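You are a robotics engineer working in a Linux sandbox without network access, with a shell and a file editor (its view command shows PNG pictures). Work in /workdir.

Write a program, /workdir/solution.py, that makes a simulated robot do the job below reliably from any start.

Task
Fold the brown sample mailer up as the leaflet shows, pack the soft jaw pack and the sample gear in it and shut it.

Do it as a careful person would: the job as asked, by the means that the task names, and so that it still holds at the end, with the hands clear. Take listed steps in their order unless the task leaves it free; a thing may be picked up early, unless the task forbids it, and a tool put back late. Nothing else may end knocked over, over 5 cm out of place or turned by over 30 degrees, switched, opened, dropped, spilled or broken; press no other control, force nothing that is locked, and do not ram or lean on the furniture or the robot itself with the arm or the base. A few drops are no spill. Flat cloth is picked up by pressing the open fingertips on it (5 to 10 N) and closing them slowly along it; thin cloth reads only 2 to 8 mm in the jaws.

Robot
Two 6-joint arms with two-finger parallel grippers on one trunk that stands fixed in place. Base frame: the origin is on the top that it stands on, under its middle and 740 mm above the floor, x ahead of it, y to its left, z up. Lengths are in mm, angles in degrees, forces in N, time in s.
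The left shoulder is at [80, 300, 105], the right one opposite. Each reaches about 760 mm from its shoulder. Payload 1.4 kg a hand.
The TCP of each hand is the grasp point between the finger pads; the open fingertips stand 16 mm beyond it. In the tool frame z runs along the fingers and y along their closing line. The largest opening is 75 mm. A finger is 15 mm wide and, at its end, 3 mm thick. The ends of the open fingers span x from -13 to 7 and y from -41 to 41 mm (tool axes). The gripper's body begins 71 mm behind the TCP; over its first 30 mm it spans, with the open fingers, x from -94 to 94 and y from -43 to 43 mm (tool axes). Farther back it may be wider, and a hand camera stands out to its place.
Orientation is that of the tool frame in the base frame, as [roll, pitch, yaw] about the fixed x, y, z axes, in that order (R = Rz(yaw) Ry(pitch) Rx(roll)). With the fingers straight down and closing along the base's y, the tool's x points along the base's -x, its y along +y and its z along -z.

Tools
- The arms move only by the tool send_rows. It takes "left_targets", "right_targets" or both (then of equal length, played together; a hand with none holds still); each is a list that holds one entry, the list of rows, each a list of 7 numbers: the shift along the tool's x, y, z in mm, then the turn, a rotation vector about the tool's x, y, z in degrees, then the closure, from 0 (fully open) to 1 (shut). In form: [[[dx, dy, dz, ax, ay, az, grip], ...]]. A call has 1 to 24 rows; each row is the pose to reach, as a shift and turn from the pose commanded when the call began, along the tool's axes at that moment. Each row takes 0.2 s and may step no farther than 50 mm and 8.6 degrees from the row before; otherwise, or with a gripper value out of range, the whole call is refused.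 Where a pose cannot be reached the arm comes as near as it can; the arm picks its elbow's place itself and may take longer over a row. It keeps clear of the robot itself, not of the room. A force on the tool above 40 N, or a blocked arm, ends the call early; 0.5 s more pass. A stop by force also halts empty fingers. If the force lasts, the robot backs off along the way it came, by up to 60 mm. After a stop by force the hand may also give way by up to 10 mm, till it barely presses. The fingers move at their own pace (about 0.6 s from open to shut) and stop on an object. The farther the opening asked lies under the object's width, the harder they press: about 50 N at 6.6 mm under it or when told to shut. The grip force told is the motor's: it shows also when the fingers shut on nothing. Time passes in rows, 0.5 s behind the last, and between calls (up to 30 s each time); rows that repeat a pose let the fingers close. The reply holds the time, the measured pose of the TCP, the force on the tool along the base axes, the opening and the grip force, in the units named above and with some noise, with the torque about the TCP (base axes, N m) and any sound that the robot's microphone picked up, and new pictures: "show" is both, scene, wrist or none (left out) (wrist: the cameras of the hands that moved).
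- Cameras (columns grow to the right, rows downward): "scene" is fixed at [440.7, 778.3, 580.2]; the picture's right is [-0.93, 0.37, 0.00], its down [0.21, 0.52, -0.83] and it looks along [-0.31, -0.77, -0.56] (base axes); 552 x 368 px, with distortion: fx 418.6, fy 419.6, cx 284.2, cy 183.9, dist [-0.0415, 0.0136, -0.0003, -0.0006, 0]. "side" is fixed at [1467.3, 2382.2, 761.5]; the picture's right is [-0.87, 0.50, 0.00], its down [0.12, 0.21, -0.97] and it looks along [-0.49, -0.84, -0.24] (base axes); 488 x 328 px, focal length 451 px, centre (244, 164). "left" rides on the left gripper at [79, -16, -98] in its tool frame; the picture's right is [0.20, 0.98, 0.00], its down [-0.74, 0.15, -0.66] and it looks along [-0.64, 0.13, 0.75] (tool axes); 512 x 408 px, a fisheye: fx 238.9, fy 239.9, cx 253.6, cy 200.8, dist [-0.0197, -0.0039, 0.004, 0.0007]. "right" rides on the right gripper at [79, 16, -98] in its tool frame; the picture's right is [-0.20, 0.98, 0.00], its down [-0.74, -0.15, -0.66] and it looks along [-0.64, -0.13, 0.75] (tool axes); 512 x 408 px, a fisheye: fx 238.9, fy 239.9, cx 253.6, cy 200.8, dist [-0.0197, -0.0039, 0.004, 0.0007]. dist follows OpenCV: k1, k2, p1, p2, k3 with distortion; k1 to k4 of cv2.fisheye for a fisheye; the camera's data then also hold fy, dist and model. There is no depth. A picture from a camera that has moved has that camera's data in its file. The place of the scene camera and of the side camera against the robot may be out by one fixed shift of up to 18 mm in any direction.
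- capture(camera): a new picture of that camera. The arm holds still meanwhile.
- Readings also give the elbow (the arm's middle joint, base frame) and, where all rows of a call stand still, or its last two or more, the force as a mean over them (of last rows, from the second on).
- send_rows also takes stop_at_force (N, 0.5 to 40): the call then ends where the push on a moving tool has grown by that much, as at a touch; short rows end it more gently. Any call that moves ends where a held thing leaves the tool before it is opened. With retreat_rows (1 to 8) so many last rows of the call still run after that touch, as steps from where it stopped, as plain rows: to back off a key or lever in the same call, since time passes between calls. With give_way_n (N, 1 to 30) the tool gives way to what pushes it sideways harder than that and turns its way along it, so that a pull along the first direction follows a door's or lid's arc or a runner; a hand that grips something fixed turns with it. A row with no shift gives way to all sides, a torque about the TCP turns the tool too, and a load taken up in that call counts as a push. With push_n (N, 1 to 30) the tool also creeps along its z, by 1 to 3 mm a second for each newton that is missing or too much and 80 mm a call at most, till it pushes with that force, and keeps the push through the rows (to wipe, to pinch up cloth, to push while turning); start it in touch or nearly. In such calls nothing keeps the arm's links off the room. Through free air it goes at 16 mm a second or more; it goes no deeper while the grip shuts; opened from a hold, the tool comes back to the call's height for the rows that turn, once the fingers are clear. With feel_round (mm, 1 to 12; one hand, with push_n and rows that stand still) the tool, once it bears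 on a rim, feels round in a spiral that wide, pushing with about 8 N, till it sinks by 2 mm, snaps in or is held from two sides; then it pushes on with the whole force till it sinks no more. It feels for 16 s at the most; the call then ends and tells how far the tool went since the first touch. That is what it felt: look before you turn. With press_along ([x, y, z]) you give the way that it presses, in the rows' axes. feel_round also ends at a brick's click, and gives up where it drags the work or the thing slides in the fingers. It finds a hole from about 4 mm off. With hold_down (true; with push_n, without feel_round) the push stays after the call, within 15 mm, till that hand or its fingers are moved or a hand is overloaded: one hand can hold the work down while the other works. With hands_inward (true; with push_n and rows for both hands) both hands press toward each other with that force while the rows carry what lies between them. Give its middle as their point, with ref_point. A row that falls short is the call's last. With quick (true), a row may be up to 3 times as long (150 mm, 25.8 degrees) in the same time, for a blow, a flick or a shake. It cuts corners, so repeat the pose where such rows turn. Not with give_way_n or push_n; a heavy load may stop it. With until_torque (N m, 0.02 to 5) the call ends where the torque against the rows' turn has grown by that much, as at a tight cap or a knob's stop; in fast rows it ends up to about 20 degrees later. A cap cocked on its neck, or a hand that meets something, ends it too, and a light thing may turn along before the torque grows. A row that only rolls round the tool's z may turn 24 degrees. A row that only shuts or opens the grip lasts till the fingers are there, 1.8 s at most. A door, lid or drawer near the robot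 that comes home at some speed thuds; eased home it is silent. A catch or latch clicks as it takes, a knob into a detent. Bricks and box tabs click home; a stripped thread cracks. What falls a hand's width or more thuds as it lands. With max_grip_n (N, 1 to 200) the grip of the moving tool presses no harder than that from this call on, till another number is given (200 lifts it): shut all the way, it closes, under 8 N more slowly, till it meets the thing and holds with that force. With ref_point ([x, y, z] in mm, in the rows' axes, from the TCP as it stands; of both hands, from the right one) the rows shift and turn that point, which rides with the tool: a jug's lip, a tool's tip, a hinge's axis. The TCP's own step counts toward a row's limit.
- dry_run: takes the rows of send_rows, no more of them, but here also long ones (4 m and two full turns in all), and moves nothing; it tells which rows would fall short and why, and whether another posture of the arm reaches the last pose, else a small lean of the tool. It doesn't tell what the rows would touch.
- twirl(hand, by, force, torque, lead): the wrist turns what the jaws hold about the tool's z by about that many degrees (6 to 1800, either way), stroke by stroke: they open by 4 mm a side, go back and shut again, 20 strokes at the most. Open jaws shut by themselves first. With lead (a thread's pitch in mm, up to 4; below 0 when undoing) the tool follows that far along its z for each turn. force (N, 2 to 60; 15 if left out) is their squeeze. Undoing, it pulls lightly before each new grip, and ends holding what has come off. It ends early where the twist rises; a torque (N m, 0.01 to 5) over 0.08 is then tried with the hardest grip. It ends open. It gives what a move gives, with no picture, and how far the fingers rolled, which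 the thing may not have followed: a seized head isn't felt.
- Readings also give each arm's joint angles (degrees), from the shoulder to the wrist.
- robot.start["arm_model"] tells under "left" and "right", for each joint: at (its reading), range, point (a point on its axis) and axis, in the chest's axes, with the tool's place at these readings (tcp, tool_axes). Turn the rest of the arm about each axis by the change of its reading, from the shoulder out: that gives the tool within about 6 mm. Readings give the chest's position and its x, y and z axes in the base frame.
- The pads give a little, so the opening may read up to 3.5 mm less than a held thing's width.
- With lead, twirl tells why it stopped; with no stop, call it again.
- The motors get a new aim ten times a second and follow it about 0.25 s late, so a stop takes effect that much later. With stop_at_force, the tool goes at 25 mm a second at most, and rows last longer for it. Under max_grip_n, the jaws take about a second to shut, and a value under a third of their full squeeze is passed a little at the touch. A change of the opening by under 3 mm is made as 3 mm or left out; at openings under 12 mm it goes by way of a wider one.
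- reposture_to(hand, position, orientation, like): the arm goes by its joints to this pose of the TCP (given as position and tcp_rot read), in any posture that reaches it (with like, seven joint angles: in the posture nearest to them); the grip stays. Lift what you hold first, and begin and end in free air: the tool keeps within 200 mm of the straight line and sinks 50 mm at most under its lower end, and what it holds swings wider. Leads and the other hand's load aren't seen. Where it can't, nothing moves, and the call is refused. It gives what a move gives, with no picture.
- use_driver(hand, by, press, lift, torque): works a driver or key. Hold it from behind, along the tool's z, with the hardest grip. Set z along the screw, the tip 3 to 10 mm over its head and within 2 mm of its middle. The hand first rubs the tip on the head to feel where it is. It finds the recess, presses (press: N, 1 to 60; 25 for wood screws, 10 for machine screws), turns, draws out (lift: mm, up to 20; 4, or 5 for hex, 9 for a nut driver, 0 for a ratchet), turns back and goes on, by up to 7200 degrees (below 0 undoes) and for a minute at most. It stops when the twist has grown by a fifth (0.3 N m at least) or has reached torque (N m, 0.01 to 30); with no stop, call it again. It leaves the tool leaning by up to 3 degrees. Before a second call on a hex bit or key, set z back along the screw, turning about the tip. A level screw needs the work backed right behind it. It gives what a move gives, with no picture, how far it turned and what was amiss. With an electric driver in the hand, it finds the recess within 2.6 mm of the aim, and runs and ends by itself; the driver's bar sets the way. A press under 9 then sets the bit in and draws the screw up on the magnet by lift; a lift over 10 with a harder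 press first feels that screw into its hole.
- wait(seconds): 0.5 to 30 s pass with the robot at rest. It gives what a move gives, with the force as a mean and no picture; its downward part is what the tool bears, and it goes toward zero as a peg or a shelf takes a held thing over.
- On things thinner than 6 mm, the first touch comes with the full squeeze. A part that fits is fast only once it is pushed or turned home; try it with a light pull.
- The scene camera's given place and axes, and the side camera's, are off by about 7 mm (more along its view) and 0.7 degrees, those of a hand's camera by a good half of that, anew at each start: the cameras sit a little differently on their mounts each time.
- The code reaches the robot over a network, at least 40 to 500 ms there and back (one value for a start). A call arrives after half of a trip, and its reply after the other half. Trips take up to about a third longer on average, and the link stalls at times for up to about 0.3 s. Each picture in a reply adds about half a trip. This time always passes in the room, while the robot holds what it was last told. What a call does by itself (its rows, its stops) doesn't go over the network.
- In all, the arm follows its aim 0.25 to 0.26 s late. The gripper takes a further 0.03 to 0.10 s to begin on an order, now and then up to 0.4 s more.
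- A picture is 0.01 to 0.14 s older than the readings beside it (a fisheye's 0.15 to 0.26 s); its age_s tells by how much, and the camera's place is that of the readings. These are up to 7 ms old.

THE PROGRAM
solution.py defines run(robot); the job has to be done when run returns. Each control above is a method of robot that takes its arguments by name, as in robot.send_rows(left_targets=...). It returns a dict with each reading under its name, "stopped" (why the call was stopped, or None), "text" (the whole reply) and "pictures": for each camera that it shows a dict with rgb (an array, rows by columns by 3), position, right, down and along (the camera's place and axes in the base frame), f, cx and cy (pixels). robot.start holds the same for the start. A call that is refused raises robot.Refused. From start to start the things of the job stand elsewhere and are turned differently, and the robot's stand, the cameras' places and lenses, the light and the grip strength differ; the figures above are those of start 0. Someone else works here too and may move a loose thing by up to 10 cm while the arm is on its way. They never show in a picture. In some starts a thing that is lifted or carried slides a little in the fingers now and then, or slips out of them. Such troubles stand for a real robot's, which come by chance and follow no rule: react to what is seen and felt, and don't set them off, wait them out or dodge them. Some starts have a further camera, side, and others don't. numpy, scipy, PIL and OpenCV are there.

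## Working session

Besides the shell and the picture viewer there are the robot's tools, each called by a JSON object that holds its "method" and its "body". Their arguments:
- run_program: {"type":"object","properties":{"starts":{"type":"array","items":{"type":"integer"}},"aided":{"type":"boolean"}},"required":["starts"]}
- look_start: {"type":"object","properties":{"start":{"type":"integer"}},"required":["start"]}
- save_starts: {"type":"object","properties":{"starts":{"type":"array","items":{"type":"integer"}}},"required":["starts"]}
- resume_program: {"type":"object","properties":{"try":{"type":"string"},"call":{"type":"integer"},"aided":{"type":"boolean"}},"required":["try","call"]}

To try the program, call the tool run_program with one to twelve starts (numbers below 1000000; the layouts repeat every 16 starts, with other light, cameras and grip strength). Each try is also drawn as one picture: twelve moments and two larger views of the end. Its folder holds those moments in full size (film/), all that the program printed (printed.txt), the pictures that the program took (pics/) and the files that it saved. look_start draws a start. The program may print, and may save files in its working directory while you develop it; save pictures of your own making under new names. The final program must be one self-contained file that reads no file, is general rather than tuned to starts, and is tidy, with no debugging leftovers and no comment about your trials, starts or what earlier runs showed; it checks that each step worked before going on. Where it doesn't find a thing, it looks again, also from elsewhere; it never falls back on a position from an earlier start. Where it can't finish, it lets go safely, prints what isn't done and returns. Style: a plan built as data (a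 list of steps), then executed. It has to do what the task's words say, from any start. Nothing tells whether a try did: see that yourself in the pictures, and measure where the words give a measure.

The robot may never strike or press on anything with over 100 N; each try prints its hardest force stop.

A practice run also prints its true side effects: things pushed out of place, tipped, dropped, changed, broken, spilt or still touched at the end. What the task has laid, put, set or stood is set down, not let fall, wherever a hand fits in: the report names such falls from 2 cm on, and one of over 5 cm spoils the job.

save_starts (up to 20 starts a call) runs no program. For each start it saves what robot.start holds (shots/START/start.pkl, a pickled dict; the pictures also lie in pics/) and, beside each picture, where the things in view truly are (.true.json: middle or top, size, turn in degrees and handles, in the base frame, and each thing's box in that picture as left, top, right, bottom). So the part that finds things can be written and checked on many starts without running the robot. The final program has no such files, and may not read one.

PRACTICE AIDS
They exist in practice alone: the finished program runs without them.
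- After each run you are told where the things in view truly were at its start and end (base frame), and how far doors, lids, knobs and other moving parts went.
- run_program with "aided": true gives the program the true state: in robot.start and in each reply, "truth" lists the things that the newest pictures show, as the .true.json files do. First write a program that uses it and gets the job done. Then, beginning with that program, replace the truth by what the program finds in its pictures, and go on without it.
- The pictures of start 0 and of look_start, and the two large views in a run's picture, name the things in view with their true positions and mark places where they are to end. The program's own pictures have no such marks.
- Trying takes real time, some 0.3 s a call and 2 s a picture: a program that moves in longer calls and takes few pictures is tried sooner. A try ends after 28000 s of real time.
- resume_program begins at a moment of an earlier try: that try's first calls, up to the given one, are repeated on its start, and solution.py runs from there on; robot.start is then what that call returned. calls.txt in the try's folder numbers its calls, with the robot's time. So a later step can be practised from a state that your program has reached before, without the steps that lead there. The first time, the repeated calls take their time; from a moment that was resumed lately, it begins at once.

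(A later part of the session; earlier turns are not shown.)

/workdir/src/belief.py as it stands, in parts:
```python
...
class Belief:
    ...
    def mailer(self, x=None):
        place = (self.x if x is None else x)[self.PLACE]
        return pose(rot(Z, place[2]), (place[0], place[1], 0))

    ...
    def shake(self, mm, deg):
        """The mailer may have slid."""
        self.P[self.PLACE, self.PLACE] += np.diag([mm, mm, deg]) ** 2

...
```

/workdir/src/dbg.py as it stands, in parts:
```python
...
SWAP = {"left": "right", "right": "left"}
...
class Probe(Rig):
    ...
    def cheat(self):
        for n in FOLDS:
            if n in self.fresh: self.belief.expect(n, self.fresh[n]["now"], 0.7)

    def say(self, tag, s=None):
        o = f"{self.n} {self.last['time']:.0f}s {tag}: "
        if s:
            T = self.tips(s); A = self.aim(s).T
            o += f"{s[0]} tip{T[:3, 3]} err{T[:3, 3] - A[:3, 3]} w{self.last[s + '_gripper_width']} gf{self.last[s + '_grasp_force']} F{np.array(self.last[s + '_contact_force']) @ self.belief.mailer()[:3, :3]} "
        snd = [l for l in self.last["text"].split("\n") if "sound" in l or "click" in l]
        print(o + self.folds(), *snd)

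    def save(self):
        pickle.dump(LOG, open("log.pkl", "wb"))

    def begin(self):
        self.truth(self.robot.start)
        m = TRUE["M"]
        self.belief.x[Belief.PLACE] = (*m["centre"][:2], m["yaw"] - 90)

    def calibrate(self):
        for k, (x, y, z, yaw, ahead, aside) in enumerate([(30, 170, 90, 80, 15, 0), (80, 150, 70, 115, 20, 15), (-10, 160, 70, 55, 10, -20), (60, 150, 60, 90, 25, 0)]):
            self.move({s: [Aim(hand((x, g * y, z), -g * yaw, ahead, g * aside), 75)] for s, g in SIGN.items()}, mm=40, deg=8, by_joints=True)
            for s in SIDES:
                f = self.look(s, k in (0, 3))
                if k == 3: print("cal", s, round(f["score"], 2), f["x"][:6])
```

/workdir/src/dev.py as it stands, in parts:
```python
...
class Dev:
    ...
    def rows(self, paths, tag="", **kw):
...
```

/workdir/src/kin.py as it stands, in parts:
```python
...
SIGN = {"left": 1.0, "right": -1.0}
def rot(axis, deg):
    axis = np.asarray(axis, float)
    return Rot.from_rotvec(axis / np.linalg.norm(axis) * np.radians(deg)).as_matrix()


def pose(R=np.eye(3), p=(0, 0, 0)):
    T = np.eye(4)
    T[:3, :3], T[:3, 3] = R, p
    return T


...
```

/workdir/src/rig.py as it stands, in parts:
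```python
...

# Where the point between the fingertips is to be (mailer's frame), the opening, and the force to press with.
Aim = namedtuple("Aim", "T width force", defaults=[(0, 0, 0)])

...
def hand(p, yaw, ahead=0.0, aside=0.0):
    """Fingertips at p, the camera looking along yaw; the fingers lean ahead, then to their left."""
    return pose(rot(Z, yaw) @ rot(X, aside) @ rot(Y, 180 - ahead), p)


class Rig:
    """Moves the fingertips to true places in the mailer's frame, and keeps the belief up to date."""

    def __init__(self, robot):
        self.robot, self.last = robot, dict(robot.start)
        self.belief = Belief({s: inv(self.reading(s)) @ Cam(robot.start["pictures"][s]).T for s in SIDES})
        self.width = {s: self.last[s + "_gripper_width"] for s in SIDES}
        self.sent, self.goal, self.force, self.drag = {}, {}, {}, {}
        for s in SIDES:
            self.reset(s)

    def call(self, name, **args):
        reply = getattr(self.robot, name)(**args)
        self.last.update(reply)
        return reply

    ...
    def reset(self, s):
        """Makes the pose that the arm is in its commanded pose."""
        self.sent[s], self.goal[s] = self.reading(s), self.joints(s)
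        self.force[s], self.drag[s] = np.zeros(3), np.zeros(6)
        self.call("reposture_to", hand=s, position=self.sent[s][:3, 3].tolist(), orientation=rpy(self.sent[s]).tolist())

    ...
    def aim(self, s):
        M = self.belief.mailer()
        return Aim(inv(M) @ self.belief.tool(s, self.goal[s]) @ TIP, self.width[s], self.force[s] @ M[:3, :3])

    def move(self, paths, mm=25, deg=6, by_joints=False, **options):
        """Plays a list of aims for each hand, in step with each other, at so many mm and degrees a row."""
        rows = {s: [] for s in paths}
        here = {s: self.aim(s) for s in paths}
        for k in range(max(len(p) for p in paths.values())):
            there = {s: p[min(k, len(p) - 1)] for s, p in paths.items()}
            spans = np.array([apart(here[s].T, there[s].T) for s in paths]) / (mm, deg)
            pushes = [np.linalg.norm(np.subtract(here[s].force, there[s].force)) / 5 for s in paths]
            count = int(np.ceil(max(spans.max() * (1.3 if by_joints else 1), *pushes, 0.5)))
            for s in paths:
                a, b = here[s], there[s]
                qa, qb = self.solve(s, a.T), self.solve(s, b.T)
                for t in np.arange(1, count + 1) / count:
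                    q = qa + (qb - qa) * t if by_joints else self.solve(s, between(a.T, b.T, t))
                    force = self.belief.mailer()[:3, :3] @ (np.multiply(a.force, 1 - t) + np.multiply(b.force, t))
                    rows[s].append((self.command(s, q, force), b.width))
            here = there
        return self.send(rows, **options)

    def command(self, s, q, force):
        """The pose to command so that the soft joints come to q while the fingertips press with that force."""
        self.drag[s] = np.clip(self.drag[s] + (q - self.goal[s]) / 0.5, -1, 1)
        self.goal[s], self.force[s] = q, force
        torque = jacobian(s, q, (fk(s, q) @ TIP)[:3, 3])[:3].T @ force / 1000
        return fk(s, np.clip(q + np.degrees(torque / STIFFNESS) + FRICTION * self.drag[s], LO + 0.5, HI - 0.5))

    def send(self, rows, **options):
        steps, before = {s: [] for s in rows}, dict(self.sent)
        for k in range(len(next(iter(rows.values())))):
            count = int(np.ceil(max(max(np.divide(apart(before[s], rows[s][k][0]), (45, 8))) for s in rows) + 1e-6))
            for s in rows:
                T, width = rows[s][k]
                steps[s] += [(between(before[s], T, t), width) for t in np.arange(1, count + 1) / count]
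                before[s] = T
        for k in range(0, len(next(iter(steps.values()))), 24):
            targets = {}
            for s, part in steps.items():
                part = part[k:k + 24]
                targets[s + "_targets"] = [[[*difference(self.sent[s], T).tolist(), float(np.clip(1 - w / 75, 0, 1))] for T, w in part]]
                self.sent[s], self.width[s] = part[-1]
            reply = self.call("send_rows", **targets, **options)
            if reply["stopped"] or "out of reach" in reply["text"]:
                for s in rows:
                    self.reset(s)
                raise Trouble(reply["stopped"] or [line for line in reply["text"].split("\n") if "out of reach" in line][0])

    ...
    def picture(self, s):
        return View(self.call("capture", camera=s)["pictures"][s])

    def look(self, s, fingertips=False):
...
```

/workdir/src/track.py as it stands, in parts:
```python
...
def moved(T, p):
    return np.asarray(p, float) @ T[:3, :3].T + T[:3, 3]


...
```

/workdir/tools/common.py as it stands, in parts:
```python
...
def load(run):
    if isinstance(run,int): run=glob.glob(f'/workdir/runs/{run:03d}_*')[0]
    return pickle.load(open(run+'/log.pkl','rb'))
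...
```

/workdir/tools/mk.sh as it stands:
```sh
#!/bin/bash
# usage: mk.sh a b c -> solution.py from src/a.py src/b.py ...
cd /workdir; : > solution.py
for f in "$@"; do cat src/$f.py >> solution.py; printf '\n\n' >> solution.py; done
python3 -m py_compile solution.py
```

View /workdir/pics/m.png

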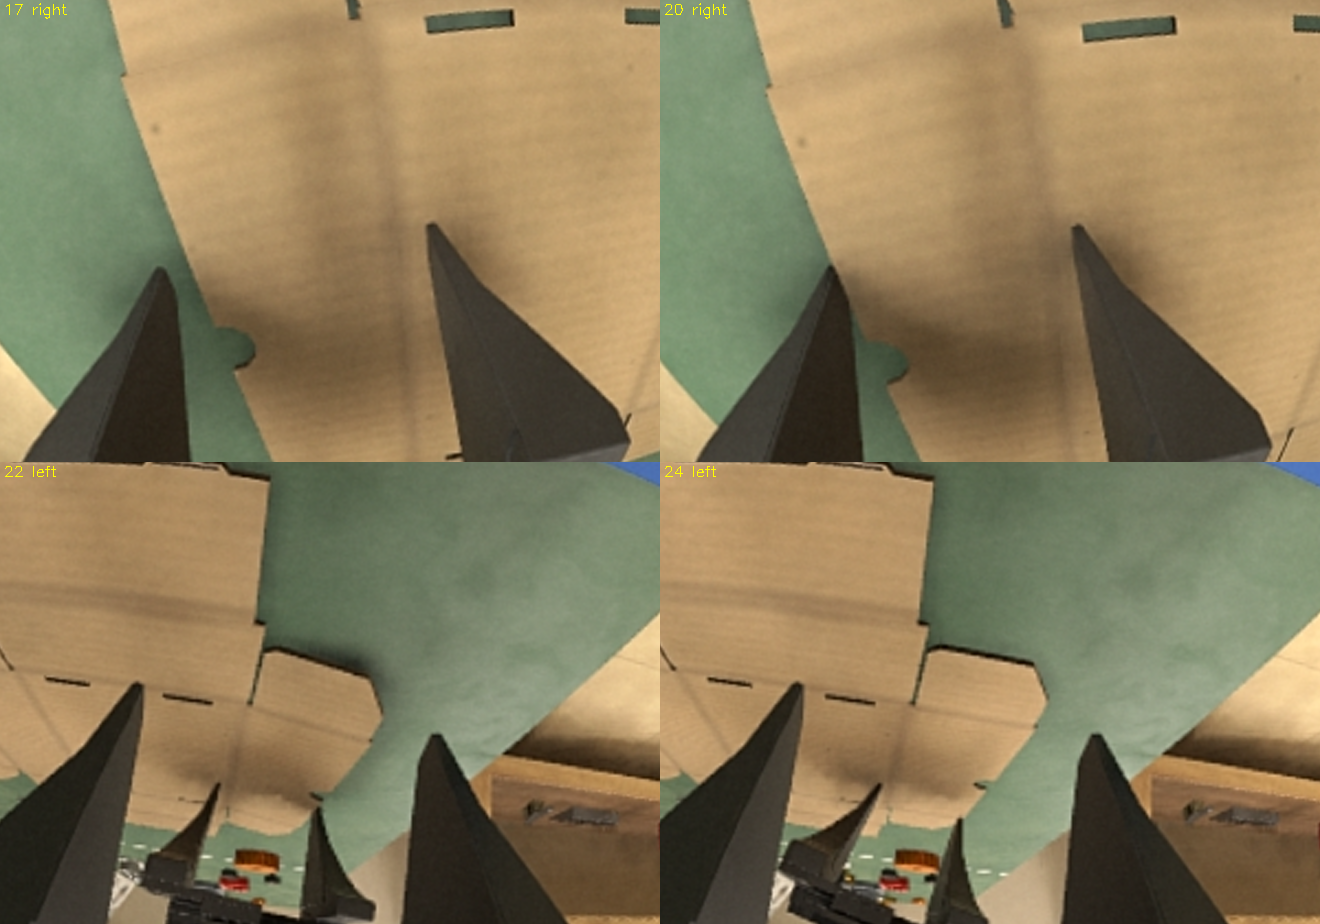

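```bash
cd /workdir && python3 - <<'E'
s=open('src/rig.py').read()
s=s.replace('''# Where the point between the fingertips is to be (mailer's frame), the opening, and the force to press with.
Aim = namedtuple("Aim", "T width force", defaults=[(0, 0, 0)])''','''# In the mailer's frame: the pose of the point between the fingertips, the opening, the force (N) and the torque (N m) to press with.
Aim = namedtuple("Aim", "T width load", defaults=[np.zeros((2, 3))])''')
s=s.replace("self.force[s], self.drag[s] = np.zeros(3), np.zeros(6)","self.load[s], self.drag[s] = np.zeros((2, 3)), np.zeros(6)")
s=s.replace("self.sent, self.goal, self.force, self.drag","self.sent, self.goal, self.load, self.drag")
s=s.replace("self.force[s] @ M[:3, :3])","self.load[s] @ M[:3, :3])")
s=s.replace("np.linalg.norm(np.subtract(here[s].force, there[s].force)) / 5","np.linalg.norm(here[s].load - there[s].load) / 5")
s=s.replace('''force = self.belief.mailer()[:3, :3] @ (np.multiply(a.force, 1 - t) + np.multiply(b.force, t))
                    rows[s].append((self.command(s, q, force), b.width))''','''load = (a.load + (b.load - a.load) * t) @ self.belief.mailer()[:3, :3].T
                    rows[s].append((self.command(s, q, load), b.width))''')
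s=s.replace("def command(self, s, q, force):","def command(self, s, q, load):").replace("press with that force.","press with that load.")
s=s.replace("self.goal[s], self.force[s] = q, force","self.goal[s], self.load[s] = q, load")
s=s.replace("[:3, 3])[:3].T @ force / 1000","[:3, 3]).T @ np.r_[load[0] / 1000, load[1]]")
s=s.replace('''class Rig:''','''def pressing(aim, force, at=None):
    """The aim with a further force, which acts at a point or else between the fingertips."""
    lever = np.zeros(3) if at is None else np.asarray(at) - aim.T[:3, 3]
    return aim._replace(load=aim.load + [force, np.cross(lever, force) / 1000])


def shifted(aim, by):
    return aim._replace(T=pose(p=by) @ aim.T)


class Rig:''')
open('src/rig.py','w').write(s)
s=open('src/dbg.py').read()
s=s.replace("@ self.belief.mailer()[:3, :3]} \"","@ self.belief.mailer()[:3, :3]} Q{(100 * np.array(self.last[s + '_torque']) @ self.belief.mailer()[:3, :3]).round().astype(int)} \"")
open('src/dbg.py','w').write(s)
E
cat > src/e6.py <<'E'
def pinch(F, tilt, width, near, fn=0, ff=0, way=1, ask=None):
    """F: frame on the crease, x outward, z up. The near fingertip at (near, 3)."""
    T = hand((near, 0, 3), 90 * way, 0, -way * tilt)
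    u = np.array([np.cos(np.radians(tilt)), 0, np.sin(np.radians(tilt))])
    T[:3, 3] += u * (width / 2 + 1.25)
    a = pressing(Aim(F @ T, width if ask is None else ask), (0, 0, -fn), moved(F, (near, 0, 3)))
    return pressing(a, F[:3, :3] @ np.cross(u, Y) * ff, moved(F, (near, 0, 3) + u * width))


def run(robot):
    r = Probe(robot); r.begin()
    up = lambda a, z: shifted(a, (0, 0, z))
    try:
        r.calibrate()
        F = pose(p=(57, -35, 0))
        r.move({"left": [Aim(hand((70, 190, 50), -90, 30), 75)], "right": [up(pinch(F, -3, 75, -8), 40)]}, by_joints=True)
        r.move({"right": [up(pinch(F, -3, 75, -8), 10)]}, mm=15)
        r.look("right")
        r.move({"right": [pinch(F, -3, 75, -8), pinch(F, -3, 75, -8, 20, -3)]}, mm=5)
        r.say("touch", "right")
        r.move({"right": [pinch(F, -3, 66, -8, 20, -3, ask=45)] * 6}, max_grip_n=12)
        r.picture("right"); r.say("pinched", "right")
        for t in (5, 12, 20, 30, 45, 55):
            r.move({"right": [pinch(F, t, 66 - t / 20, -8, 22, 2, ask=45)]}, deg=3)
            r.picture("left"); r.say(f"tilt {t}", "right")
        r.move({"right": [pinch(F, 55, 75, -8, 10)] * 3})
        r.picture("left"); r.say("open", "right")
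        a = pinch(F, 55, 75, -8)
        r.move({"right": [up(a, 5), a._replace(T=a.T @ pose(p=(0, 10, -30))), up(pinch(F, 20, 75, -8), 70)]})
        r.picture("left"); r.say("free", "right")
        r.call("wait", seconds=10)
        r.picture("left"); r.say("later", "right")
    finally:
        r.save()
E
tools/mk.sh kin cam model track belief rig dbg e6 && python3 tools/mock.py 3
```

```text
mock done 29 calls 29 scall 20: {'right floor': (6, 'plate')}
call 22: {'right floor': (-11, 'plate')}
call 24: {'right floor': (-1, 'plate')}
```

{"method": "run_program", "body": {"starts": [3], "aided": true}}

```text
start 3: the program crashed; ended at 21 s after 20 calls; force stops 1, the hardest at 40 N; side effects: none; picture: runs/010_start3/film.png
truly, at the start (base frame, mm): brown sample mailer middle [214.0, -4.0, 2.0], turned 85.0 degrees; soft jaw pack middle [326.0, 276.0, 10.0], turned 1.0 degrees; brown sample mailer inside top [210.0, -4.0, 3.0], turned 85.0 degrees; sample gear middle [291.0, -317.0, 9.0], turned 124.0 degrees; brown sample mailer right inner wall middle [232.0, 191.0, 2.0], turned to 0.0 degrees (shut 90.0, open 0.0); brown sample mailer left front ear middle [288.0, -131.0, 2.0], turned to -0.0 degrees (shut 90.0, open 0.0); thumb nut middle [315.0, -488.0, 7.0], turned 90.0 degrees; brown sample mailer right front ear middle [310.0, 107.0, 2.0], turned to -0.0 degrees (shut 90.0, open 0.0); brown sample mailer right wall top middle [229.0, 158.0, 2.0], turned to 0.0 degrees (shut 90.0, open 0.0); brown sample mailer left inner wall middle [196.0, -199.0, 2.0], turned to 0.0 degrees (shut 90.0, open 0.0); thumb nut middle [250.0, -488.0, 7.0], turned 90.0 degrees; brown sample mailer left wall top middle [199.0, -166.0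, 2.0], turned to 0.0 degrees (shut 90.0, open 0.0); brown sample mailer right outer wall middle [226.0, 124.0, 2.0], turned to -0.0 degrees (shut 90.0, open 0.0); brown sample mailer left outer wall middle [202.0, -132.0, 2.0], turned to -0.0 degrees (shut 90.0, open 0.0); knurled work stop middle [210.0, 485.0, 7.0], turned 90.0 degrees; ribbed hand grip middle [165.0, -479.0, 24.0], turned 90.0 degrees
truly, at the end (base frame, mm): brown sample mailer middle [214.0, -4.0, 2.0], turned 85.0 degrees; soft jaw pack middle [326.0, 276.0, 10.0], turned 1.0 degrees; brown sample mailer inside top [210.0, -4.0, 3.0], turned 85.0 degrees; sample gear middle [291.0, -317.0, 9.0], turned 124.0 degrees; brown sample mailer front wall middle [300.0, -12.0, 2.0], turned to 0.1 degrees (shut 90.0, open 0.0); brown sample mailer left front ear middle [288.0, -132.0, 2.0], turned to 0.0 degrees (shut 90.0, open 0.0); brown sample mailer right inner wall middle [232.0, 191.0, 2.0], turned to -0.0 degrees (shut 90.0, open 0.0); brown sample mailer right wall top middle [229.0, 158.0, 2.0], turned to -0.0 degrees (shut 90.0, open 0.0); brown sample mailer right front ear middle [310.0, 107.0, 2.0], turned to 0.0 degrees (shut 90.0, open 0.0); brown sample mailer right outer wall middle [226.0, 124.0, 2.0], turned to 0.0 degrees (shut 90.0, open 0.0); brown sample mailer left outer wall middle [202.0, -133.0, 2.0], turned to 0.1 degrees (shut 90.0, open 0.0); brown sample mailer left wall top middle [199.0, -166.0, 2.0], turned to -0.0 degrees (shut 90.0, open 0.0); brown sample mailer back wall middle [127.0, 4.0, 2.0], turned to -0.0 degrees (shut 90.0, open 0.0); brown sample mailer right back ear middle [140.0, 123.0, 2.0], turned to 0.0 degrees (shut 90.0, open 0.0); brown sample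 mailer left inner wall middle [195.0, -200.0, 2.0], turned to -0.0 degrees (shut 90.0, open 0.0); brown sample mailer left back ear middle [117.0, -116.0, 2.0], turned to 0.0 degrees (shut 90.0, open 0.0)
truly, parts that move: brown sample mailer right inner wall turns from 90 (shut) to 0 (open) degrees: 0 at the start, 0 to 0 on the way, -0 at the end; brown sample mailer left front ear turns from 90 (shut) to 0 (open) degrees: -0 at the start, -0 to -0 on the way, 0 at the end; brown sample mailer right front ear turns from 90 (shut) to 0 (open) degrees: -0 at the start, -0 to -0 on the way, 0 at the end; brown sample mailer right wall top turns from 90 (shut) to 0 (open) degrees: 0 at the start, 0 to 0 on the way, -0 at the end; brown sample mailer left inner wall turns from 90 (shut) to 0 (open) degrees: 0 at the start, 0 to 0 on the way, -0 at the end; brown sample mailer left wall top turns from 90 (shut) to 0 (open) degrees: 0 at the start, 0 to 0 on the way, -0 at the end; brown sample mailer right outer wall turns from 90 (shut) to 0 (open) degrees: -0 at the start, -0 to -0 on the way, 0 at the end; brown sample mailer left outer wall turns from 90 (shut) to 0 (open) degrees: -0 at the start, -0 to 0.1 on the way, 0.1 at the end
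cal left 0.84 [-0.7 -0.2  0.  -0.1 -0.3 -0.1]
cal right 0.91 [ 0.1 -0.   0.2  0.   0.1 -0.1]
18 19s touch: r tip[ 88.3 -35.2   1.1] err[ 0.6 -0.2  0.1] w74.5 gf0.1 F[-2.8 -1.7 25.1] Q[16 13 -3] M[214.0, -4.0, 2.0] -5.0 t0 
Traceback (most recent call last):
  File "solution.py", line 677, in run
    r.move({"right": [pinch(F, -3, 66, -8, 20, -3, ask=45)] * 6}, max_grip_n=12)
    ~~~~~~^^^^^^^^^^^^^^^^^^^^^^^^^^^^^^^^^^^^^^^^^^^^^^^^^^^^^^^^^^^^^^^^^^^^^^
  File "solution.py", line 539, in move
    return self.send(rows, **options)
           ~~~~~~~~~^^^^^^^^^^^^^^^^^
  File "solution.py", line 566, in send
    raise Trouble(reply["stopped"] or [line for line in reply["text"].split("\n") if "out of reach" in line][0])
<run_path>.Trouble: stopped in row 3 (right hand): the force on the tool passed its limit at 40 N (the readings are from after the stop); the commanded pose is now the measured one
```

```bash
cd /workdir && cat > src/prim.py <<'E'
def pinch(F, tilt, width, near, fn=0, ff=0, way=1, ask=None):
    """F: frame on the crease, x outward, z up. The near fingertip at (near, 3)."""
    T = hand((near, 0, 3), 90 * way, 0, -way * tilt)
    u = np.array([np.cos(np.radians(tilt)), 0, np.sin(np.radians(tilt))])
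    T[:3, 3] += u * (width / 2 + 1.25)
    a = pressing(Aim(F @ T, width if ask is None else ask), (0, 0, -fn), moved(F, (near, 0, 3)))
    return pressing(a, F[:3, :3] @ np.cross(u, Y) * -ff, moved(F, (near, 0, 3) + u * width))


def up(a, z):
    return shifted(a, (0, 0, z))
E
cat > src/e6.py <<'E'
def lift(r, s, F, L, way, tilts, grip, fn, ff, deg=3):
    o = SWAP[s]; near = -6
    w = L - near - 1.25
    r.move({s: [up(r.aim(s), 30), up(pinch(F, -3, 75, near, way=way), 50)]}, by_joints=True)
    r.belief.shake(3, 1); r.look(s)
    r.move({s: [up(pinch(F, -3, w + 7, near, way=way), 8)]}, mm=15, max_grip_n=grip)
    r.move({s: [pinch(F, -3, w + 7, near, way=way), pinch(F, -3, w + 7, near, 4, -2, way)]}, mm=5)
    r.move({s: [pinch(F, -3, w, near, 5, -2, way, ask=w - 15)] * 5 + [pinch(F, -3, w, near, fn, -1, way, ask=w - 15)]})
    r.say("pinched", s)
    for t in tilts:
        r.move({s: [pinch(F, t, w - t / 20, near, fn, ff, way, ask=w - 15)]}, deg=deg)
        r.picture(s); r.say(f"tilt {t}", s)
    r.move({s: [pinch(F, t, 75, near, 6, 0, way)] * 3})
    r.picture(s); r.say("open", s)
    a = pinch(F, t, 75, near, way=way)
    r.move({s: [up(a, 3), a._replace(T=a.T @ pose(p=(0, 0, -25))), up(pinch(F, 10, 75, near, way=way), 70)]})
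    r.picture(s); r.say("free"); r.cheat()


def run(robot):
    r = Probe(robot); r.begin()
    try:
        r.calibrate()
        park = lambda s: r.move({s: [Aim(hand((60, 230 * SIGN[s], 90), -70 * SIGN[s], 10), 75)]}, by_joints=True)
        park("right")
        lift(r, "left", pose(rot(Z, 90), (82, 95, 0)), 52.7, -1, (10, 20), 5, 10, 1)
        park("left")
        lift(r, "right", pose(rot(Z, -90), (82, -95, 0)), 52.7, 1, (10, 25, 45), 5, 10, 1)
        lift(r, "right", pose(p=(57, -35, 0)), 61, 1, (5, 12, 25, 45), 9, 15, 3)
        r.call("wait", seconds=20)
        r.picture("left"); r.say("later")
    finally:
        r.save()
E
tools/mk.sh kin cam model track belief rig dbg prim e6 && python3 tools/mock.py 3
```

```text
Traceback (most recent call last):
  File "/workdir/tools/mock.py", line 42, in <module>
    m=Mock(int(sys.argv[1])); G['run'](m); print('mock done',m.n,'calls',round(m.t),'s')
                              ~~~~~~~~^^^
  File "<string>", line 697, in run
  File "<string>", line 680, in lift
  File "<string>", line 533, in move
  File "<string>", line 515, in solve
sol.Trouble: the right hand cannot reach [  82. -109.   23.] [ 46.9  49.3  70.4  98.8 115.5  60.7]
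```

```bash
cd /workdir && sed -i 's/np.cross(u, Y) \* -ff/np.cross(u, Y) * ff/' src/prim.py && python3 - <<'E'
s=open('src/e6.py').read()
s=s.replace('''        lift(r, "left", pose(rot(Z, 90), (82, 95, 0)), 52.7, -1, (10, 20), 5, 10, 1)
        park("left")
        lift(r, "right", pose(rot(Z, -90), (82, -95, 0)), 52.7, 1, (10, 25, 45), 5, 10, 1)
''','''        lift(r, "left", pose(rot(Z, -90), (82, -95, 0)), 52.7, 1, (10, 25, 45), 5, 10, 1)
        park("left")
        lift(r, "right", pose(rot(Z, 90), (82, 95, 0)), 52.7, -1, (10, 20), 5, 10, 1)
''')
open('src/e6.py','w').write(s)
E
tools/mk.sh kin cam model track belief rig dbg prim e6 && python3 tools/mock.py 3
```

```text
Traceback (most recent call last):
  File "/workdir/tools/mock.py", line 42, in <module>
    m=Mock(int(sys.argv[1])); G['run'](m); print('mock done',m.n,'calls',round(m.t),'s')
                              ~~~~~~~~^^^
  File "<string>", line 695, in run
  File "<string>", line 673, in lift
  File "<string>", line 533, in move
  File "<string>", line 515, in solve
sol.Trouble: the left hand cannot reach [  82. -128.   51.] None
```

```bash
cd /workdir && python3 - <<'E'
s=open('src/e6.py').read()
s=s.replace('''lift(r, "left", pose(rot(Z, -90), (82, -95, 0)), 52.7, 1, (10, 25, 45), 5, 10, 1)''','''lift(r, "left", pose(rot(Z, -90), (-80, -95, 0)), 52.7, 1, (10, 25, 45), 5, 10, 1)''')
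s=s.replace('''        lift(r, "right", pose(rot(Z, 90), (82, 95, 0)), 52.7, -1, (10, 20), 5, 10, 1)
''','''        lift(r, "right", pose(rot(Z, -90), (82, -95, 0)), 52.7, 1, (10, 20), 5, 10, 1)
''')
open('src/e6.py','w').write(s)
E
tools/mk.sh kin cam model track belief rig dbg prim e6 && python3 tools/mock.py 3
```

```text
mock done 52 calls 66 scall 8: {'hands': (1, 'motor', 'cyl')}
call 9: {'hands': (1, 'motor', 'plate')}
call 10: {'hands': (1, 'motor', 'fp')}
call 11: {'hands': (1, 'motor', 'fp')}
call 12: {'hands': (0, 'motor', 'fp')}
call 14: {'hands': (2, 'motor', 'fp')}
call 16: {'left pole': (-13, 'cam')}
call 20: {'hands': (3, 'fm', 'fp')}
call 22: {'hands': (2, 'plate', 'fp')}
```

```bash
cd /workdir && sed -i 's/(-80, -95, 0)), 52.7, 1,/(-80, -95, 0)), 52.7, -1,/; s/hand((60, 230 \* SIGN\[s\], 90), -70 \* SIGN\[s\], 10)/hand((110, 380 * SIGN[s], 90), -50 * SIGN[s], 10)/' src/e6.py && sed -i 's/        r.picture("left"); r.say("later")/        r.picture("right"); r.say("later")/' src/e6.py && tools/mk.sh kin cam model track belief rig dbg prim e6 && python3 tools/mock.py 3
```

```text
mock done 53 calls 69 scall 12: {'left pole': (1, 'plate')}
call 14: {'left pole': (-15, 'plate')}
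call 16: {'left pole': (-16, 'plate'), 'left floor': (8, 'plate')}
call 18: {'left pole': (-14, 'plate')}
call 20: {'left pole': (-10, 'plate')}
```

```bash
cd /workdir && python3 - <<'E'
s=open('src/e6.py').read()
s=s.replace('''lift(r, "left", pose(rot(Z, -90), (-80, -95, 0)), 52.7, -1, (10, 25, 45), 5, 10, 1)''','''lift(r, "left", pose(rot(Z, 90), (82, 95, 0)), 52.7, -1, (10, 20), 5, 10, 1)''')
s=s.replace('''52.7, 1, (10, 20), 5, 10, 1)
        lift(r, "right", pose(p''','''52.7, 1, (10, 20, 32), 5, 10, 1)
        lift(r, "right", pose(p''')
open('src/e6.py','w').write(s)
E
tools/mk.sh kin cam model track belief rig dbg prim e6 && python3 tools/mock.py 3
```

```text
Traceback (most recent call last):
  File "/workdir/tools/mock.py", line 42, in <module>
    m=Mock(int(sys.argv[1])); G['run'](m); print('mock done',m.n,'calls',round(m.t),'s')
                              ~~~~~~~~^^^
  File "<string>", line 697, in run
  File "<string>", line 685, in lift
  File "<string>", line 533, in move
  File "<string>", line 515, in solve
sol.Trouble: the right hand cannot reach [  82. -109.   45.] [ 44.   36.8  79.1  89.8 109.9  53.4]
```

{"method": "run_program", "body": {"starts": [3], "aided": true}}

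```text
start 3: the program crashed; ended at 52 s after 42 calls; force stops 0; side effects: sample box left front ear is still touched; picture: runs/011_start3/film.png
truly, at the start (base frame, mm): brown sample mailer middle [214.0, -4.0, 2.0], turned 85.0 degrees; soft jaw pack middle [326.0, 276.0, 10.0], turned 1.0 degrees; brown sample mailer inside top [210.0, -4.0, 3.0], turned 85.0 degrees; sample gear middle [291.0, -317.0, 9.0], turned 124.0 degrees; brown sample mailer right inner wall middle [232.0, 191.0, 2.0], turned to 0.0 degrees (shut 90.0, open 0.0); brown sample mailer left front ear middle [288.0, -131.0, 2.0], turned to -0.0 degrees (shut 90.0, open 0.0); thumb nut middle [315.0, -488.0, 7.0], turned 90.0 degrees; brown sample mailer right front ear middle [310.0, 107.0, 2.0], turned to -0.0 degrees (shut 90.0, open 0.0); brown sample mailer right wall top middle [229.0, 158.0, 2.0], turned to 0.0 degrees (shut 90.0, open 0.0); brown sample mailer left inner wall middle [196.0, -199.0, 2.0], turned to 0.0 degrees (shut 90.0, open 0.0); thumb nut middle [250.0, -488.0, 7.0], turned 90.0 degrees; brown sample mailer left wall top middle [199.0, -166.0, 2.0], turned to 0.0 degrees (shut 90.0, open 0.0); brown sample mailer right outer wall middle [226.0, 124.0, 2.0], turned to -0.0 degrees (shut 90.0, open 0.0); brown sample mailer left outer wall middle [202.0, -132.0, 2.0], turned to -0.0 degrees (shut 90.0, open 0.0); knurled work stop middle [210.0, 485.0, 7.0], turned 90.0 degrees; ribbed hand grip middle [165.0, -479.0, 24.0], turned 90.0 degrees
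truly, at the end (base frame, mm): brown sample mailer middle [215.0, -3.0, 2.0], turned 85.0 degrees; soft jaw pack middle [326.0, 276.0, 10.0], turned 1.0 degrees; brown sample mailer inside top [211.0, -3.0, 3.0], turned 85.0 degrees; sample gear middle [291.0, -317.0, 9.0], turned 124.0 degrees; brown sample mailer left front ear middle [290.0, -130.0, 2.0], turned to 2.2 degrees (shut 90.0, open 0.0); brown sample mailer left outer wall middle [204.0, -132.0, 2.0], turned to 0.0 degrees (shut 90.0, open 0.0); brown sample mailer left wall top middle [201.0, -166.0, 2.0], turned to -0.0 degrees (shut 90.0, open 0.0); brown sample mailer left inner wall middle [198.0, -199.0, 2.0], turned to -0.0 degrees (shut 90.0, open 0.0); brown sample mailer front wall middle [302.0, -11.0, 2.0], turned to -0.0 degrees (shut 90.0, open 0.0); brown sample mailer left back ear middle [119.0, -115.0, 2.0], turned to 0.0 degrees (shut 90.0, open 0.0); brown sample mailer back wall middle [128.0, 4.0, 2.0], turned to -0.0 degrees (shut 90.0, open 0.0); knurled work stop middle [210.0, 485.0, 7.0], turned 90.0 degrees; brown sample mailer right inner wall middle [233.0, 192.0, 2.0], turned to -0.0 degrees (shut 90.0, open 0.0); brown sample mailer right front ear middle [311.0, 108.0, 2.0], turned to 0.1 degrees (shut 90.0, open 0.0); brown sample mailer left lid wing middle [33.0, -97.0, 2.0], turned to 0.0 degrees (shut 90.0, open 0.0); brown sample mailer right wall top middle [230.0, 159.0, 2.0], turned to -0.0 degrees (shut 90.0, open 0.0)
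truly, parts that move: brown sample mailer right inner wall turns from 90 (shut) to 0 (open) degrees: 0 at the start, 0 to 0 on the way, -0 at the end; brown sample mailer left front ear turns from 90 (shut) to 0 (open) degrees: -0 at the start, -0 to 13.6 on the way, 2.2 at the end; brown sample mailer right front ear turns from 90 (shut) to 0 (open) degrees: -0 at the start, -0 to 0.1 on the way, 0.1 at the end; brown sample mailer right wall top turns from 90 (shut) to 0 (open) degrees: 0 at the start, 0 to 0 on the way, -0 at the end; brown sample mailer left inner wall turns from 90 (shut) to 0 (open) degrees: 0 at the start, 0 to 0 on the way, -0 at the end; brown sample mailer left wall top turns from 90 (shut) to 0 (open) degrees: 0 at the start, 0 to 0 on the way, -0 at the end; brown sample mailer right outer wall turns from 90 (shut) to 0 (open) degrees: -0 at the start, -0 to -0 on the way, 0 at the end; brown sample mailer left outer wall turns from 90 (shut) to 0 (open) degrees: -0 at the start, -0 to -0 on the way, 0 at the end
cal left 0.85 [-0.9 -0.2  0.  -0.  -0.1 -0.3]
cal right 0.89 [-0.  -0.4 -0.4  0.  -0.   0. ]
20 27s pinched: l tip[ 81.7 121.2   0.8] err[-0.3  2.2 -0.6] w53.1 gf3.5 F[-1.6  0.9 13. ] Q[-38  -4   9] M[214.0, -4.0, 2.0] -5.0 t0 
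22 28s tilt 10: l tip[ 82.4 118.8   6.6] err[ 0.4  0.5 -1.6] w42.8 gf0.2 F[-2.5  1.5  6.1] Q[-22  -4  -2] M[215.0, -3.0, 2.0] -5.0 t0 
24 30s tilt 20: l tip[ 82.  117.1  10.7] err[ 0.   0.4 -2.4] w42.6 gf0.1 F[-1.   1.3  7. ] Q[-11  -3  -5] M[215.0, -3.0, 2.0] -5.0 t0 
26 31s open: l tip[ 82.6 132.8  17.1] err[0.6 7.4 0.9] w74.3 gf0.2 F[0.6 0.3 5.3] Q[-14   0   1] M[215.0, -3.0, 2.0] -5.0 t0 
28 33s free: M[215.0, -4.0, 2.0] -5.0 t0 
34 45s pinched: r tip[  82.3 -121.7    2.2] err[ 0.3 -2.7  0.8] w54.3 gf3.0 F[ 1.5 -1.9 13.6] Q[36  2  0] M[215.0, -4.0, 2.0] -5.0 t0 
36 47s tilt 10: r tip[  82.5 -121.1    9.4] err[ 0.5 -2.8  1.3] w51.1 gf5.0 F[-1.4 -2.4  8.7] Q[32 -2 -5] M[215.0, -4.0, 2.0] -5.0 t0 rfe=14
38 49s tilt 20: r tip[  82.7 -119.2   13.1] err[ 0.7 -2.5  0.1] w43.0 gf0.1 F[-0.3  0.8  8.1] Q[10  3 -4] M[215.0, -3.0, 2.0] -5.0 t0 rfe=1
40 50s tilt 32: r tip[  82.2 -116.1   17.7] err[ 0.2 -2.4 -0.8] w42.8 gf0.1 F[-0.5 -2.   7.9] Q[ 8 -1 -2] M[215.0, -3.0, 2.0] -5.0 t0 rfe=1
42 51s open: r tip[  82.5 -129.7   27.3] err[ 0.5 -7.9  3.8] w74.5 gf0.0 F[1.1 0.3 7.5] Q[13 -3  1] M[215.0, -3.0, 2.0] -5.0 t0 rfe=2
Traceback (most recent call last):
  File "solution.py", line 697, in run
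    lift(r, "right", pose(rot(Z, -90), (82, -95, 0)), 52.7, 1, (10, 20, 32), 5, 10, 1)
    ~~~~^^^^^^^^^^^^^^^^^^^^^^^^^^^^^^^^^^^^^^^^^^^^^^^^^^^^^^^^^^^^^^^^^^^^^^^^^^^^^^
  File "solution.py", line 685, in lift
    r.move({s: [up(a, 3), a._replace(T=a.T @ pose(p=(0, 0, -25))), up(pinch(F, 10, 75, near, way=way), 70)]})
    ~~~~~~^^^^^^^^^^^^^^^^^^^^^^^^^^^^^^^^^^^^^^^^^^^^^^^^^^^^^^^^^^^^^^^^^^^^^^^^^^^^^^^^^^^^^^^^^^^^^^^^^^^
  File "solution.py", line 533, in move
    qa, qb = self.solve(s, a.T), self.solve(s, b.T)
                                 ~~~~~~~~~~^^^^^^^^
  File "solution.py", line 515, in solve
    raise Trouble(f"the {s} hand cannot reach {T[:3, 3].round()} {q}")
<run_path>.Trouble: the right hand cannot reach [  82. -109.   45.] [ 42.6  38.1  77.1  92.9 108.7  53.9]
```

```bash
cd /workdir && sed -i 's/np.divide(apart(before\[s\], rows\[s\]\[k\]\[0\]), (45, 8))/np.divide(apart(before[s], rows[s][k][0]), (140, 25) if options.get("quick") else (48, 8.4))/' src/rig.py && cat > src/e6.py <<'E'
def lift(r, s, name, F, L, way, t, grip, fn, ff, deg, near=-6):
    w = L - near - 1.25
    r.move({s: [up(r.aim(s), 20), up(pinch(F, -3, 75, near, way=way), 50)]}, by_joints=True)
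    r.belief.shake(3, 1); r.look(s)
    r.move({s: [up(pinch(F, -3, w + 7, near, way=way), 8)]}, mm=15, max_grip_n=grip)
    r.move({s: [pinch(F, -3, w + 7, near, way=way), pinch(F, -3, w + 7, near, 4, -3, way)]}, mm=5)
    r.move({s: [pinch(F, -3, w, near, 5, -3, way, ask=w - 15)] * 5 + [pinch(F, -3, w, near, fn, -1, way, ask=w - 15)]})
    r.say("pinched " + name, s)
    r.move({s: [pinch(F, t, w - t / 20, near, fn, ff, way, ask=w - 15)]}, deg=deg, mm=60, **({"quick": True} if deg > 8 else {}))
    r.picture(s); r.say(f"tilt {t}", s)
    r.move({s: [pinch(F, t, 75, near, 6, 0, way)] * 3})
    r.move({s: [up(pinch(F, t, 75, near, way=way), 5), up(pinch(F, t - 10, 75, near, way=way), 40), up(pinch(F, 5, 75, near, way=way), 70)]})
    r.picture(s); r.say("free"); r.cheat()


def run(robot):
    r = Probe(robot); r.begin()
    try:
        r.calibrate()
        park = lambda s: r.move({s: [Aim(hand((110, 380 * SIGN[s], 90), -50 * SIGN[s], 10), 75)]}, by_joints=True)
        park("right")
        lift(r, "left", "lfe", pose(rot(Z, 90), (82, 95, 0)), 52.7, -1, 28, 5, 10, 1, 7.9)
        lift(r, "left", "li", pose(rot(Z, 90), (0, 166.3, 0)), 59.4, -1, 20, 8, 13, 2, 7.9, -4)
        park("left")
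        lift(r, "right", "rfe", pose(rot(Z, -90), (82, -95, 0)), 52.7, 1, 27, 5, 10, 1, 15)
        lift(r, "right", "front", pose(p=(57, -35, 0)), 61, 1, 44, 9, 14, 3, 7.9)
        r.call("wait", seconds=20)
        r.picture("right"); r.say("later")
    finally:
        r.save()
E
tools/mk.sh kin cam model track belief rig dbg prim e6 && python3 tools/mock.py 3
```

```text
mock done 46 calls 67 s
```

{"method": "run_program", "body": {"starts": [3], "aided": true}}

```text
start 3: the program ran to its end; ended at 97 s after 58 calls; force stops 0; side effects: none; picture: runs/012_start3/film.png
truly, at the start (base frame, mm): brown sample mailer middle [214.0, -4.0, 2.0], turned 85.0 degrees; soft jaw pack middle [326.0, 276.0, 10.0], turned 1.0 degrees; brown sample mailer inside top [210.0, -4.0, 3.0], turned 85.0 degrees; sample gear middle [291.0, -317.0, 9.0], turned 124.0 degrees; brown sample mailer right inner wall middle [232.0, 191.0, 2.0], turned to 0.0 degrees (shut 90.0, open 0.0); brown sample mailer left front ear middle [288.0, -131.0, 2.0], turned to -0.0 degrees (shut 90.0, open 0.0); thumb nut middle [315.0, -488.0, 7.0], turned 90.0 degrees; brown sample mailer right front ear middle [310.0, 107.0, 2.0], turned to -0.0 degrees (shut 90.0, open 0.0); brown sample mailer right wall top middle [229.0, 158.0, 2.0], turned to 0.0 degrees (shut 90.0, open 0.0); brown sample mailer left inner wall middle [196.0, -199.0, 2.0], turned to 0.0 degrees (shut 90.0, open 0.0); thumb nut middle [250.0, -488.0, 7.0], turned 90.0 degrees; brown sample mailer left wall top middle [199.0, -166.0, 2.0], turned to 0.0 degrees (shut 90.0, open 0.0); brown sample mailer right outer wall middle [226.0, 124.0, 2.0], turned to -0.0 degrees (shut 90.0, open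 0.0); brown sample mailer left outer wall middle [202.0, -132.0, 2.0], turned to -0.0 degrees (shut 90.0, open 0.0); knurled work stop middle [210.0, 485.0, 7.0], turned 90.0 degrees; ribbed hand grip middle [165.0, -479.0, 24.0], turned 90.0 degrees
truly, at the end (base frame, mm): brown sample mailer middle [212.0, -3.0, 2.0], turned 84.0 degrees; soft jaw pack middle [326.0, 276.0, 10.0], turned 1.0 degrees; brown sample mailer inside top [208.0, -3.0, 3.0], turned 84.0 degrees; sample gear middle [291.0, -317.0, 9.0], turned 124.0 degrees; brown sample mailer front wall middle [297.0, -11.0, 11.0], turned to 18.5 degrees (shut 90.0, open 0.0); brown sample mailer left front ear middle [284.0, -130.0, 13.0], turned to 5.3 degrees (shut 90.0, open 0.0); brown sample mailer left outer wall middle [200.0, -131.0, 2.0], turned to 0.1 degrees (shut 90.0, open 0.0); brown sample mailer right front ear middle [307.0, 108.0, 13.0], turned to 4.8 degrees (shut 90.0, open 0.0); brown sample mailer left wall top middle [196.0, -165.0, 2.0], turned to -0.0 degrees (shut 90.0, open 0.0); brown sample mailer back wall middle [125.0, 5.0, 2.0], turned to -0.0 degrees (shut 90.0, open 0.0); brown sample mailer left inner wall middle [193.0, -198.0, 2.0], turned to -0.0 degrees (shut 90.0, open 0.0); brown sample mailer right outer wall middle [224.0, 125.0, 2.0], turned to 0.3 degrees (shut 90.0, open 0.0); brown sample mailer left back ear middle [115.0, -114.0, 2.0], turned to 0.1 degrees (shut 90.0, open 0.0); knurled work stop middle [210.0, 485.0, 7.0], turned 90.0 degrees; brown sample mailer right wall top middle [228.0, 159.0, 2.0], turned to -0.7 degrees (shut 90.0, open 0.0); brown sample mailer right inner wall middle [231.0, 192.0, 4.0], turned to 3.6 degrees (shut 90.0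, open 0.0)
truly, parts that move: brown sample mailer right inner wall turns from 90 (shut) to 0 (open) degrees: 0 at the start, 0 to 19.2 on the way, 3.6 at the end; brown sample mailer left front ear turns from 90 (shut) to 0 (open) degrees: -0 at the start, -0 to 5.3 on the way, 5.3 at the end; brown sample mailer right front ear turns from 90 (shut) to 0 (open) degrees: -0 at the start, -0 to 4.8 on the way, 4.8 at the end; brown sample mailer right wall top turns from 90 (shut) to 0 (open) degrees: 0 at the start, -0.8 to 4.3 on the way, -0.7 at the end; brown sample mailer left inner wall turns from 90 (shut) to 0 (open) degrees: 0 at the start, 0 to 0 on the way, -0 at the end; brown sample mailer left wall top turns from 90 (shut) to 0 (open) degrees: 0 at the start, 0 to 0 on the way, -0 at the end; brown sample mailer right outer wall turns from 90 (shut) to 0 (open) degrees: -0 at the start, -0.1 to 0.3 on the way, 0.3 at the end; brown sample mailer left outer wall turns from 90 (shut) to 0 (open) degrees: -0 at the start, -0 to 0.2 on the way, 0.1 at the end
cal left 0.87 [-0.9 -0.3 -0.2 -0.1 -0.  -0.5]
cal right 0.9 [ 0.1 -0.1  0.2  0.   0.1 -0. ]
20 27s pinched lfe: l tip[ 82.  121.    0.4] err[ 0.  2. -1.] w53.6 gf5.7 F[-0.5  0.8 13.4] Q[-39   0   4] M[214.0, -4.0, 2.0] -5.0 t0 
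22 29s tilt 28: l tip[ 82.6 113.6  13.1] err[ 0.6 -1.3 -3.7] w41.9 gf0.1 F[-0.9  0.7  6.3] Q[-3  1 -5] M[214.0, -4.0, 2.0] -5.0 t0 lfe=5
25 32s free: M[214.0, -4.0, 2.0] -5.0 t0 lfe=5
30 39s pinched li: l tip[ -0.8 198.8   0.7] err[-0.8  4.2 -0.6] w52.9 gf8.8 F[ 0.2  0.7 16. ] Q[-51   0  -4] M[214.0, -4.0, 2.0] -5.0 t0 lfe=5
32 41s tilt 20: l tip[ -1.8 194.1  13.8] err[-1.8  1.9 -0. ] w52.9 gf7.6 F[-1.9  3.4 11.3] Q[-41  -4   2] M[215.0, -3.0, 2.0] -5.0 t0 lt=4 li=19 lfe=5
35 44s free: M[215.0, -4.0, 2.0] -5.0 t0 li=4 lfe=5
41 55s pinched rfe: r tip[  82.9 -121.8    1.8] err[ 0.9 -2.9  0.4] w54.5 gf4.0 F[ 1.1 -0.8 13.8] Q[39 -4 -2] M[215.0, -4.0, 2.0] -5.0 t0 li=4 lfe=5
43 57s tilt 27: r tip[  83.1 -114.7   15.3] err[ 1.1  0.4 -1. ] w43.0 gf0.1 F[-1.  -0.7  6.4] Q[5 2 2] M[215.0, -4.0, 2.0] -5.0 t0 li=4 lfe=5 rfe=5
46 60s free: M[215.0, -4.0, 2.0] -5.0 t0 li=4 lfe=5 rfe=5
51 70s pinched front: r tip[ 87.6 -32.3   1.3] err[2.5 2.7 0.1] w57.5 gf22.2 F[ 1.3  0.8 17.5] Q[ 3 48 -4] M[215.0, -4.0, 2.0] -5.0 t0 li=4 lfe=5 rfe=5
53 72s tilt 44: r tip[ 75.4 -32.9  24.1] err[ 0.6  2.1 -1.8] w57.3 gf10.3 F[ 3.2  1.8 10. ] Q[-11  32   3] M[214.0, -3.0, 2.0] -5.0 t0 front=47 lfe=5 rfe=5
56 76s free: M[212.0, -3.0, 2.0] -6.0 t0 front=18 li=4 lfe=5 rfe=5
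58 96s later: M[212.0, -3.0, 2.0] -6.0 t0 front=18 li=4 lfe=5 rfe=5
```

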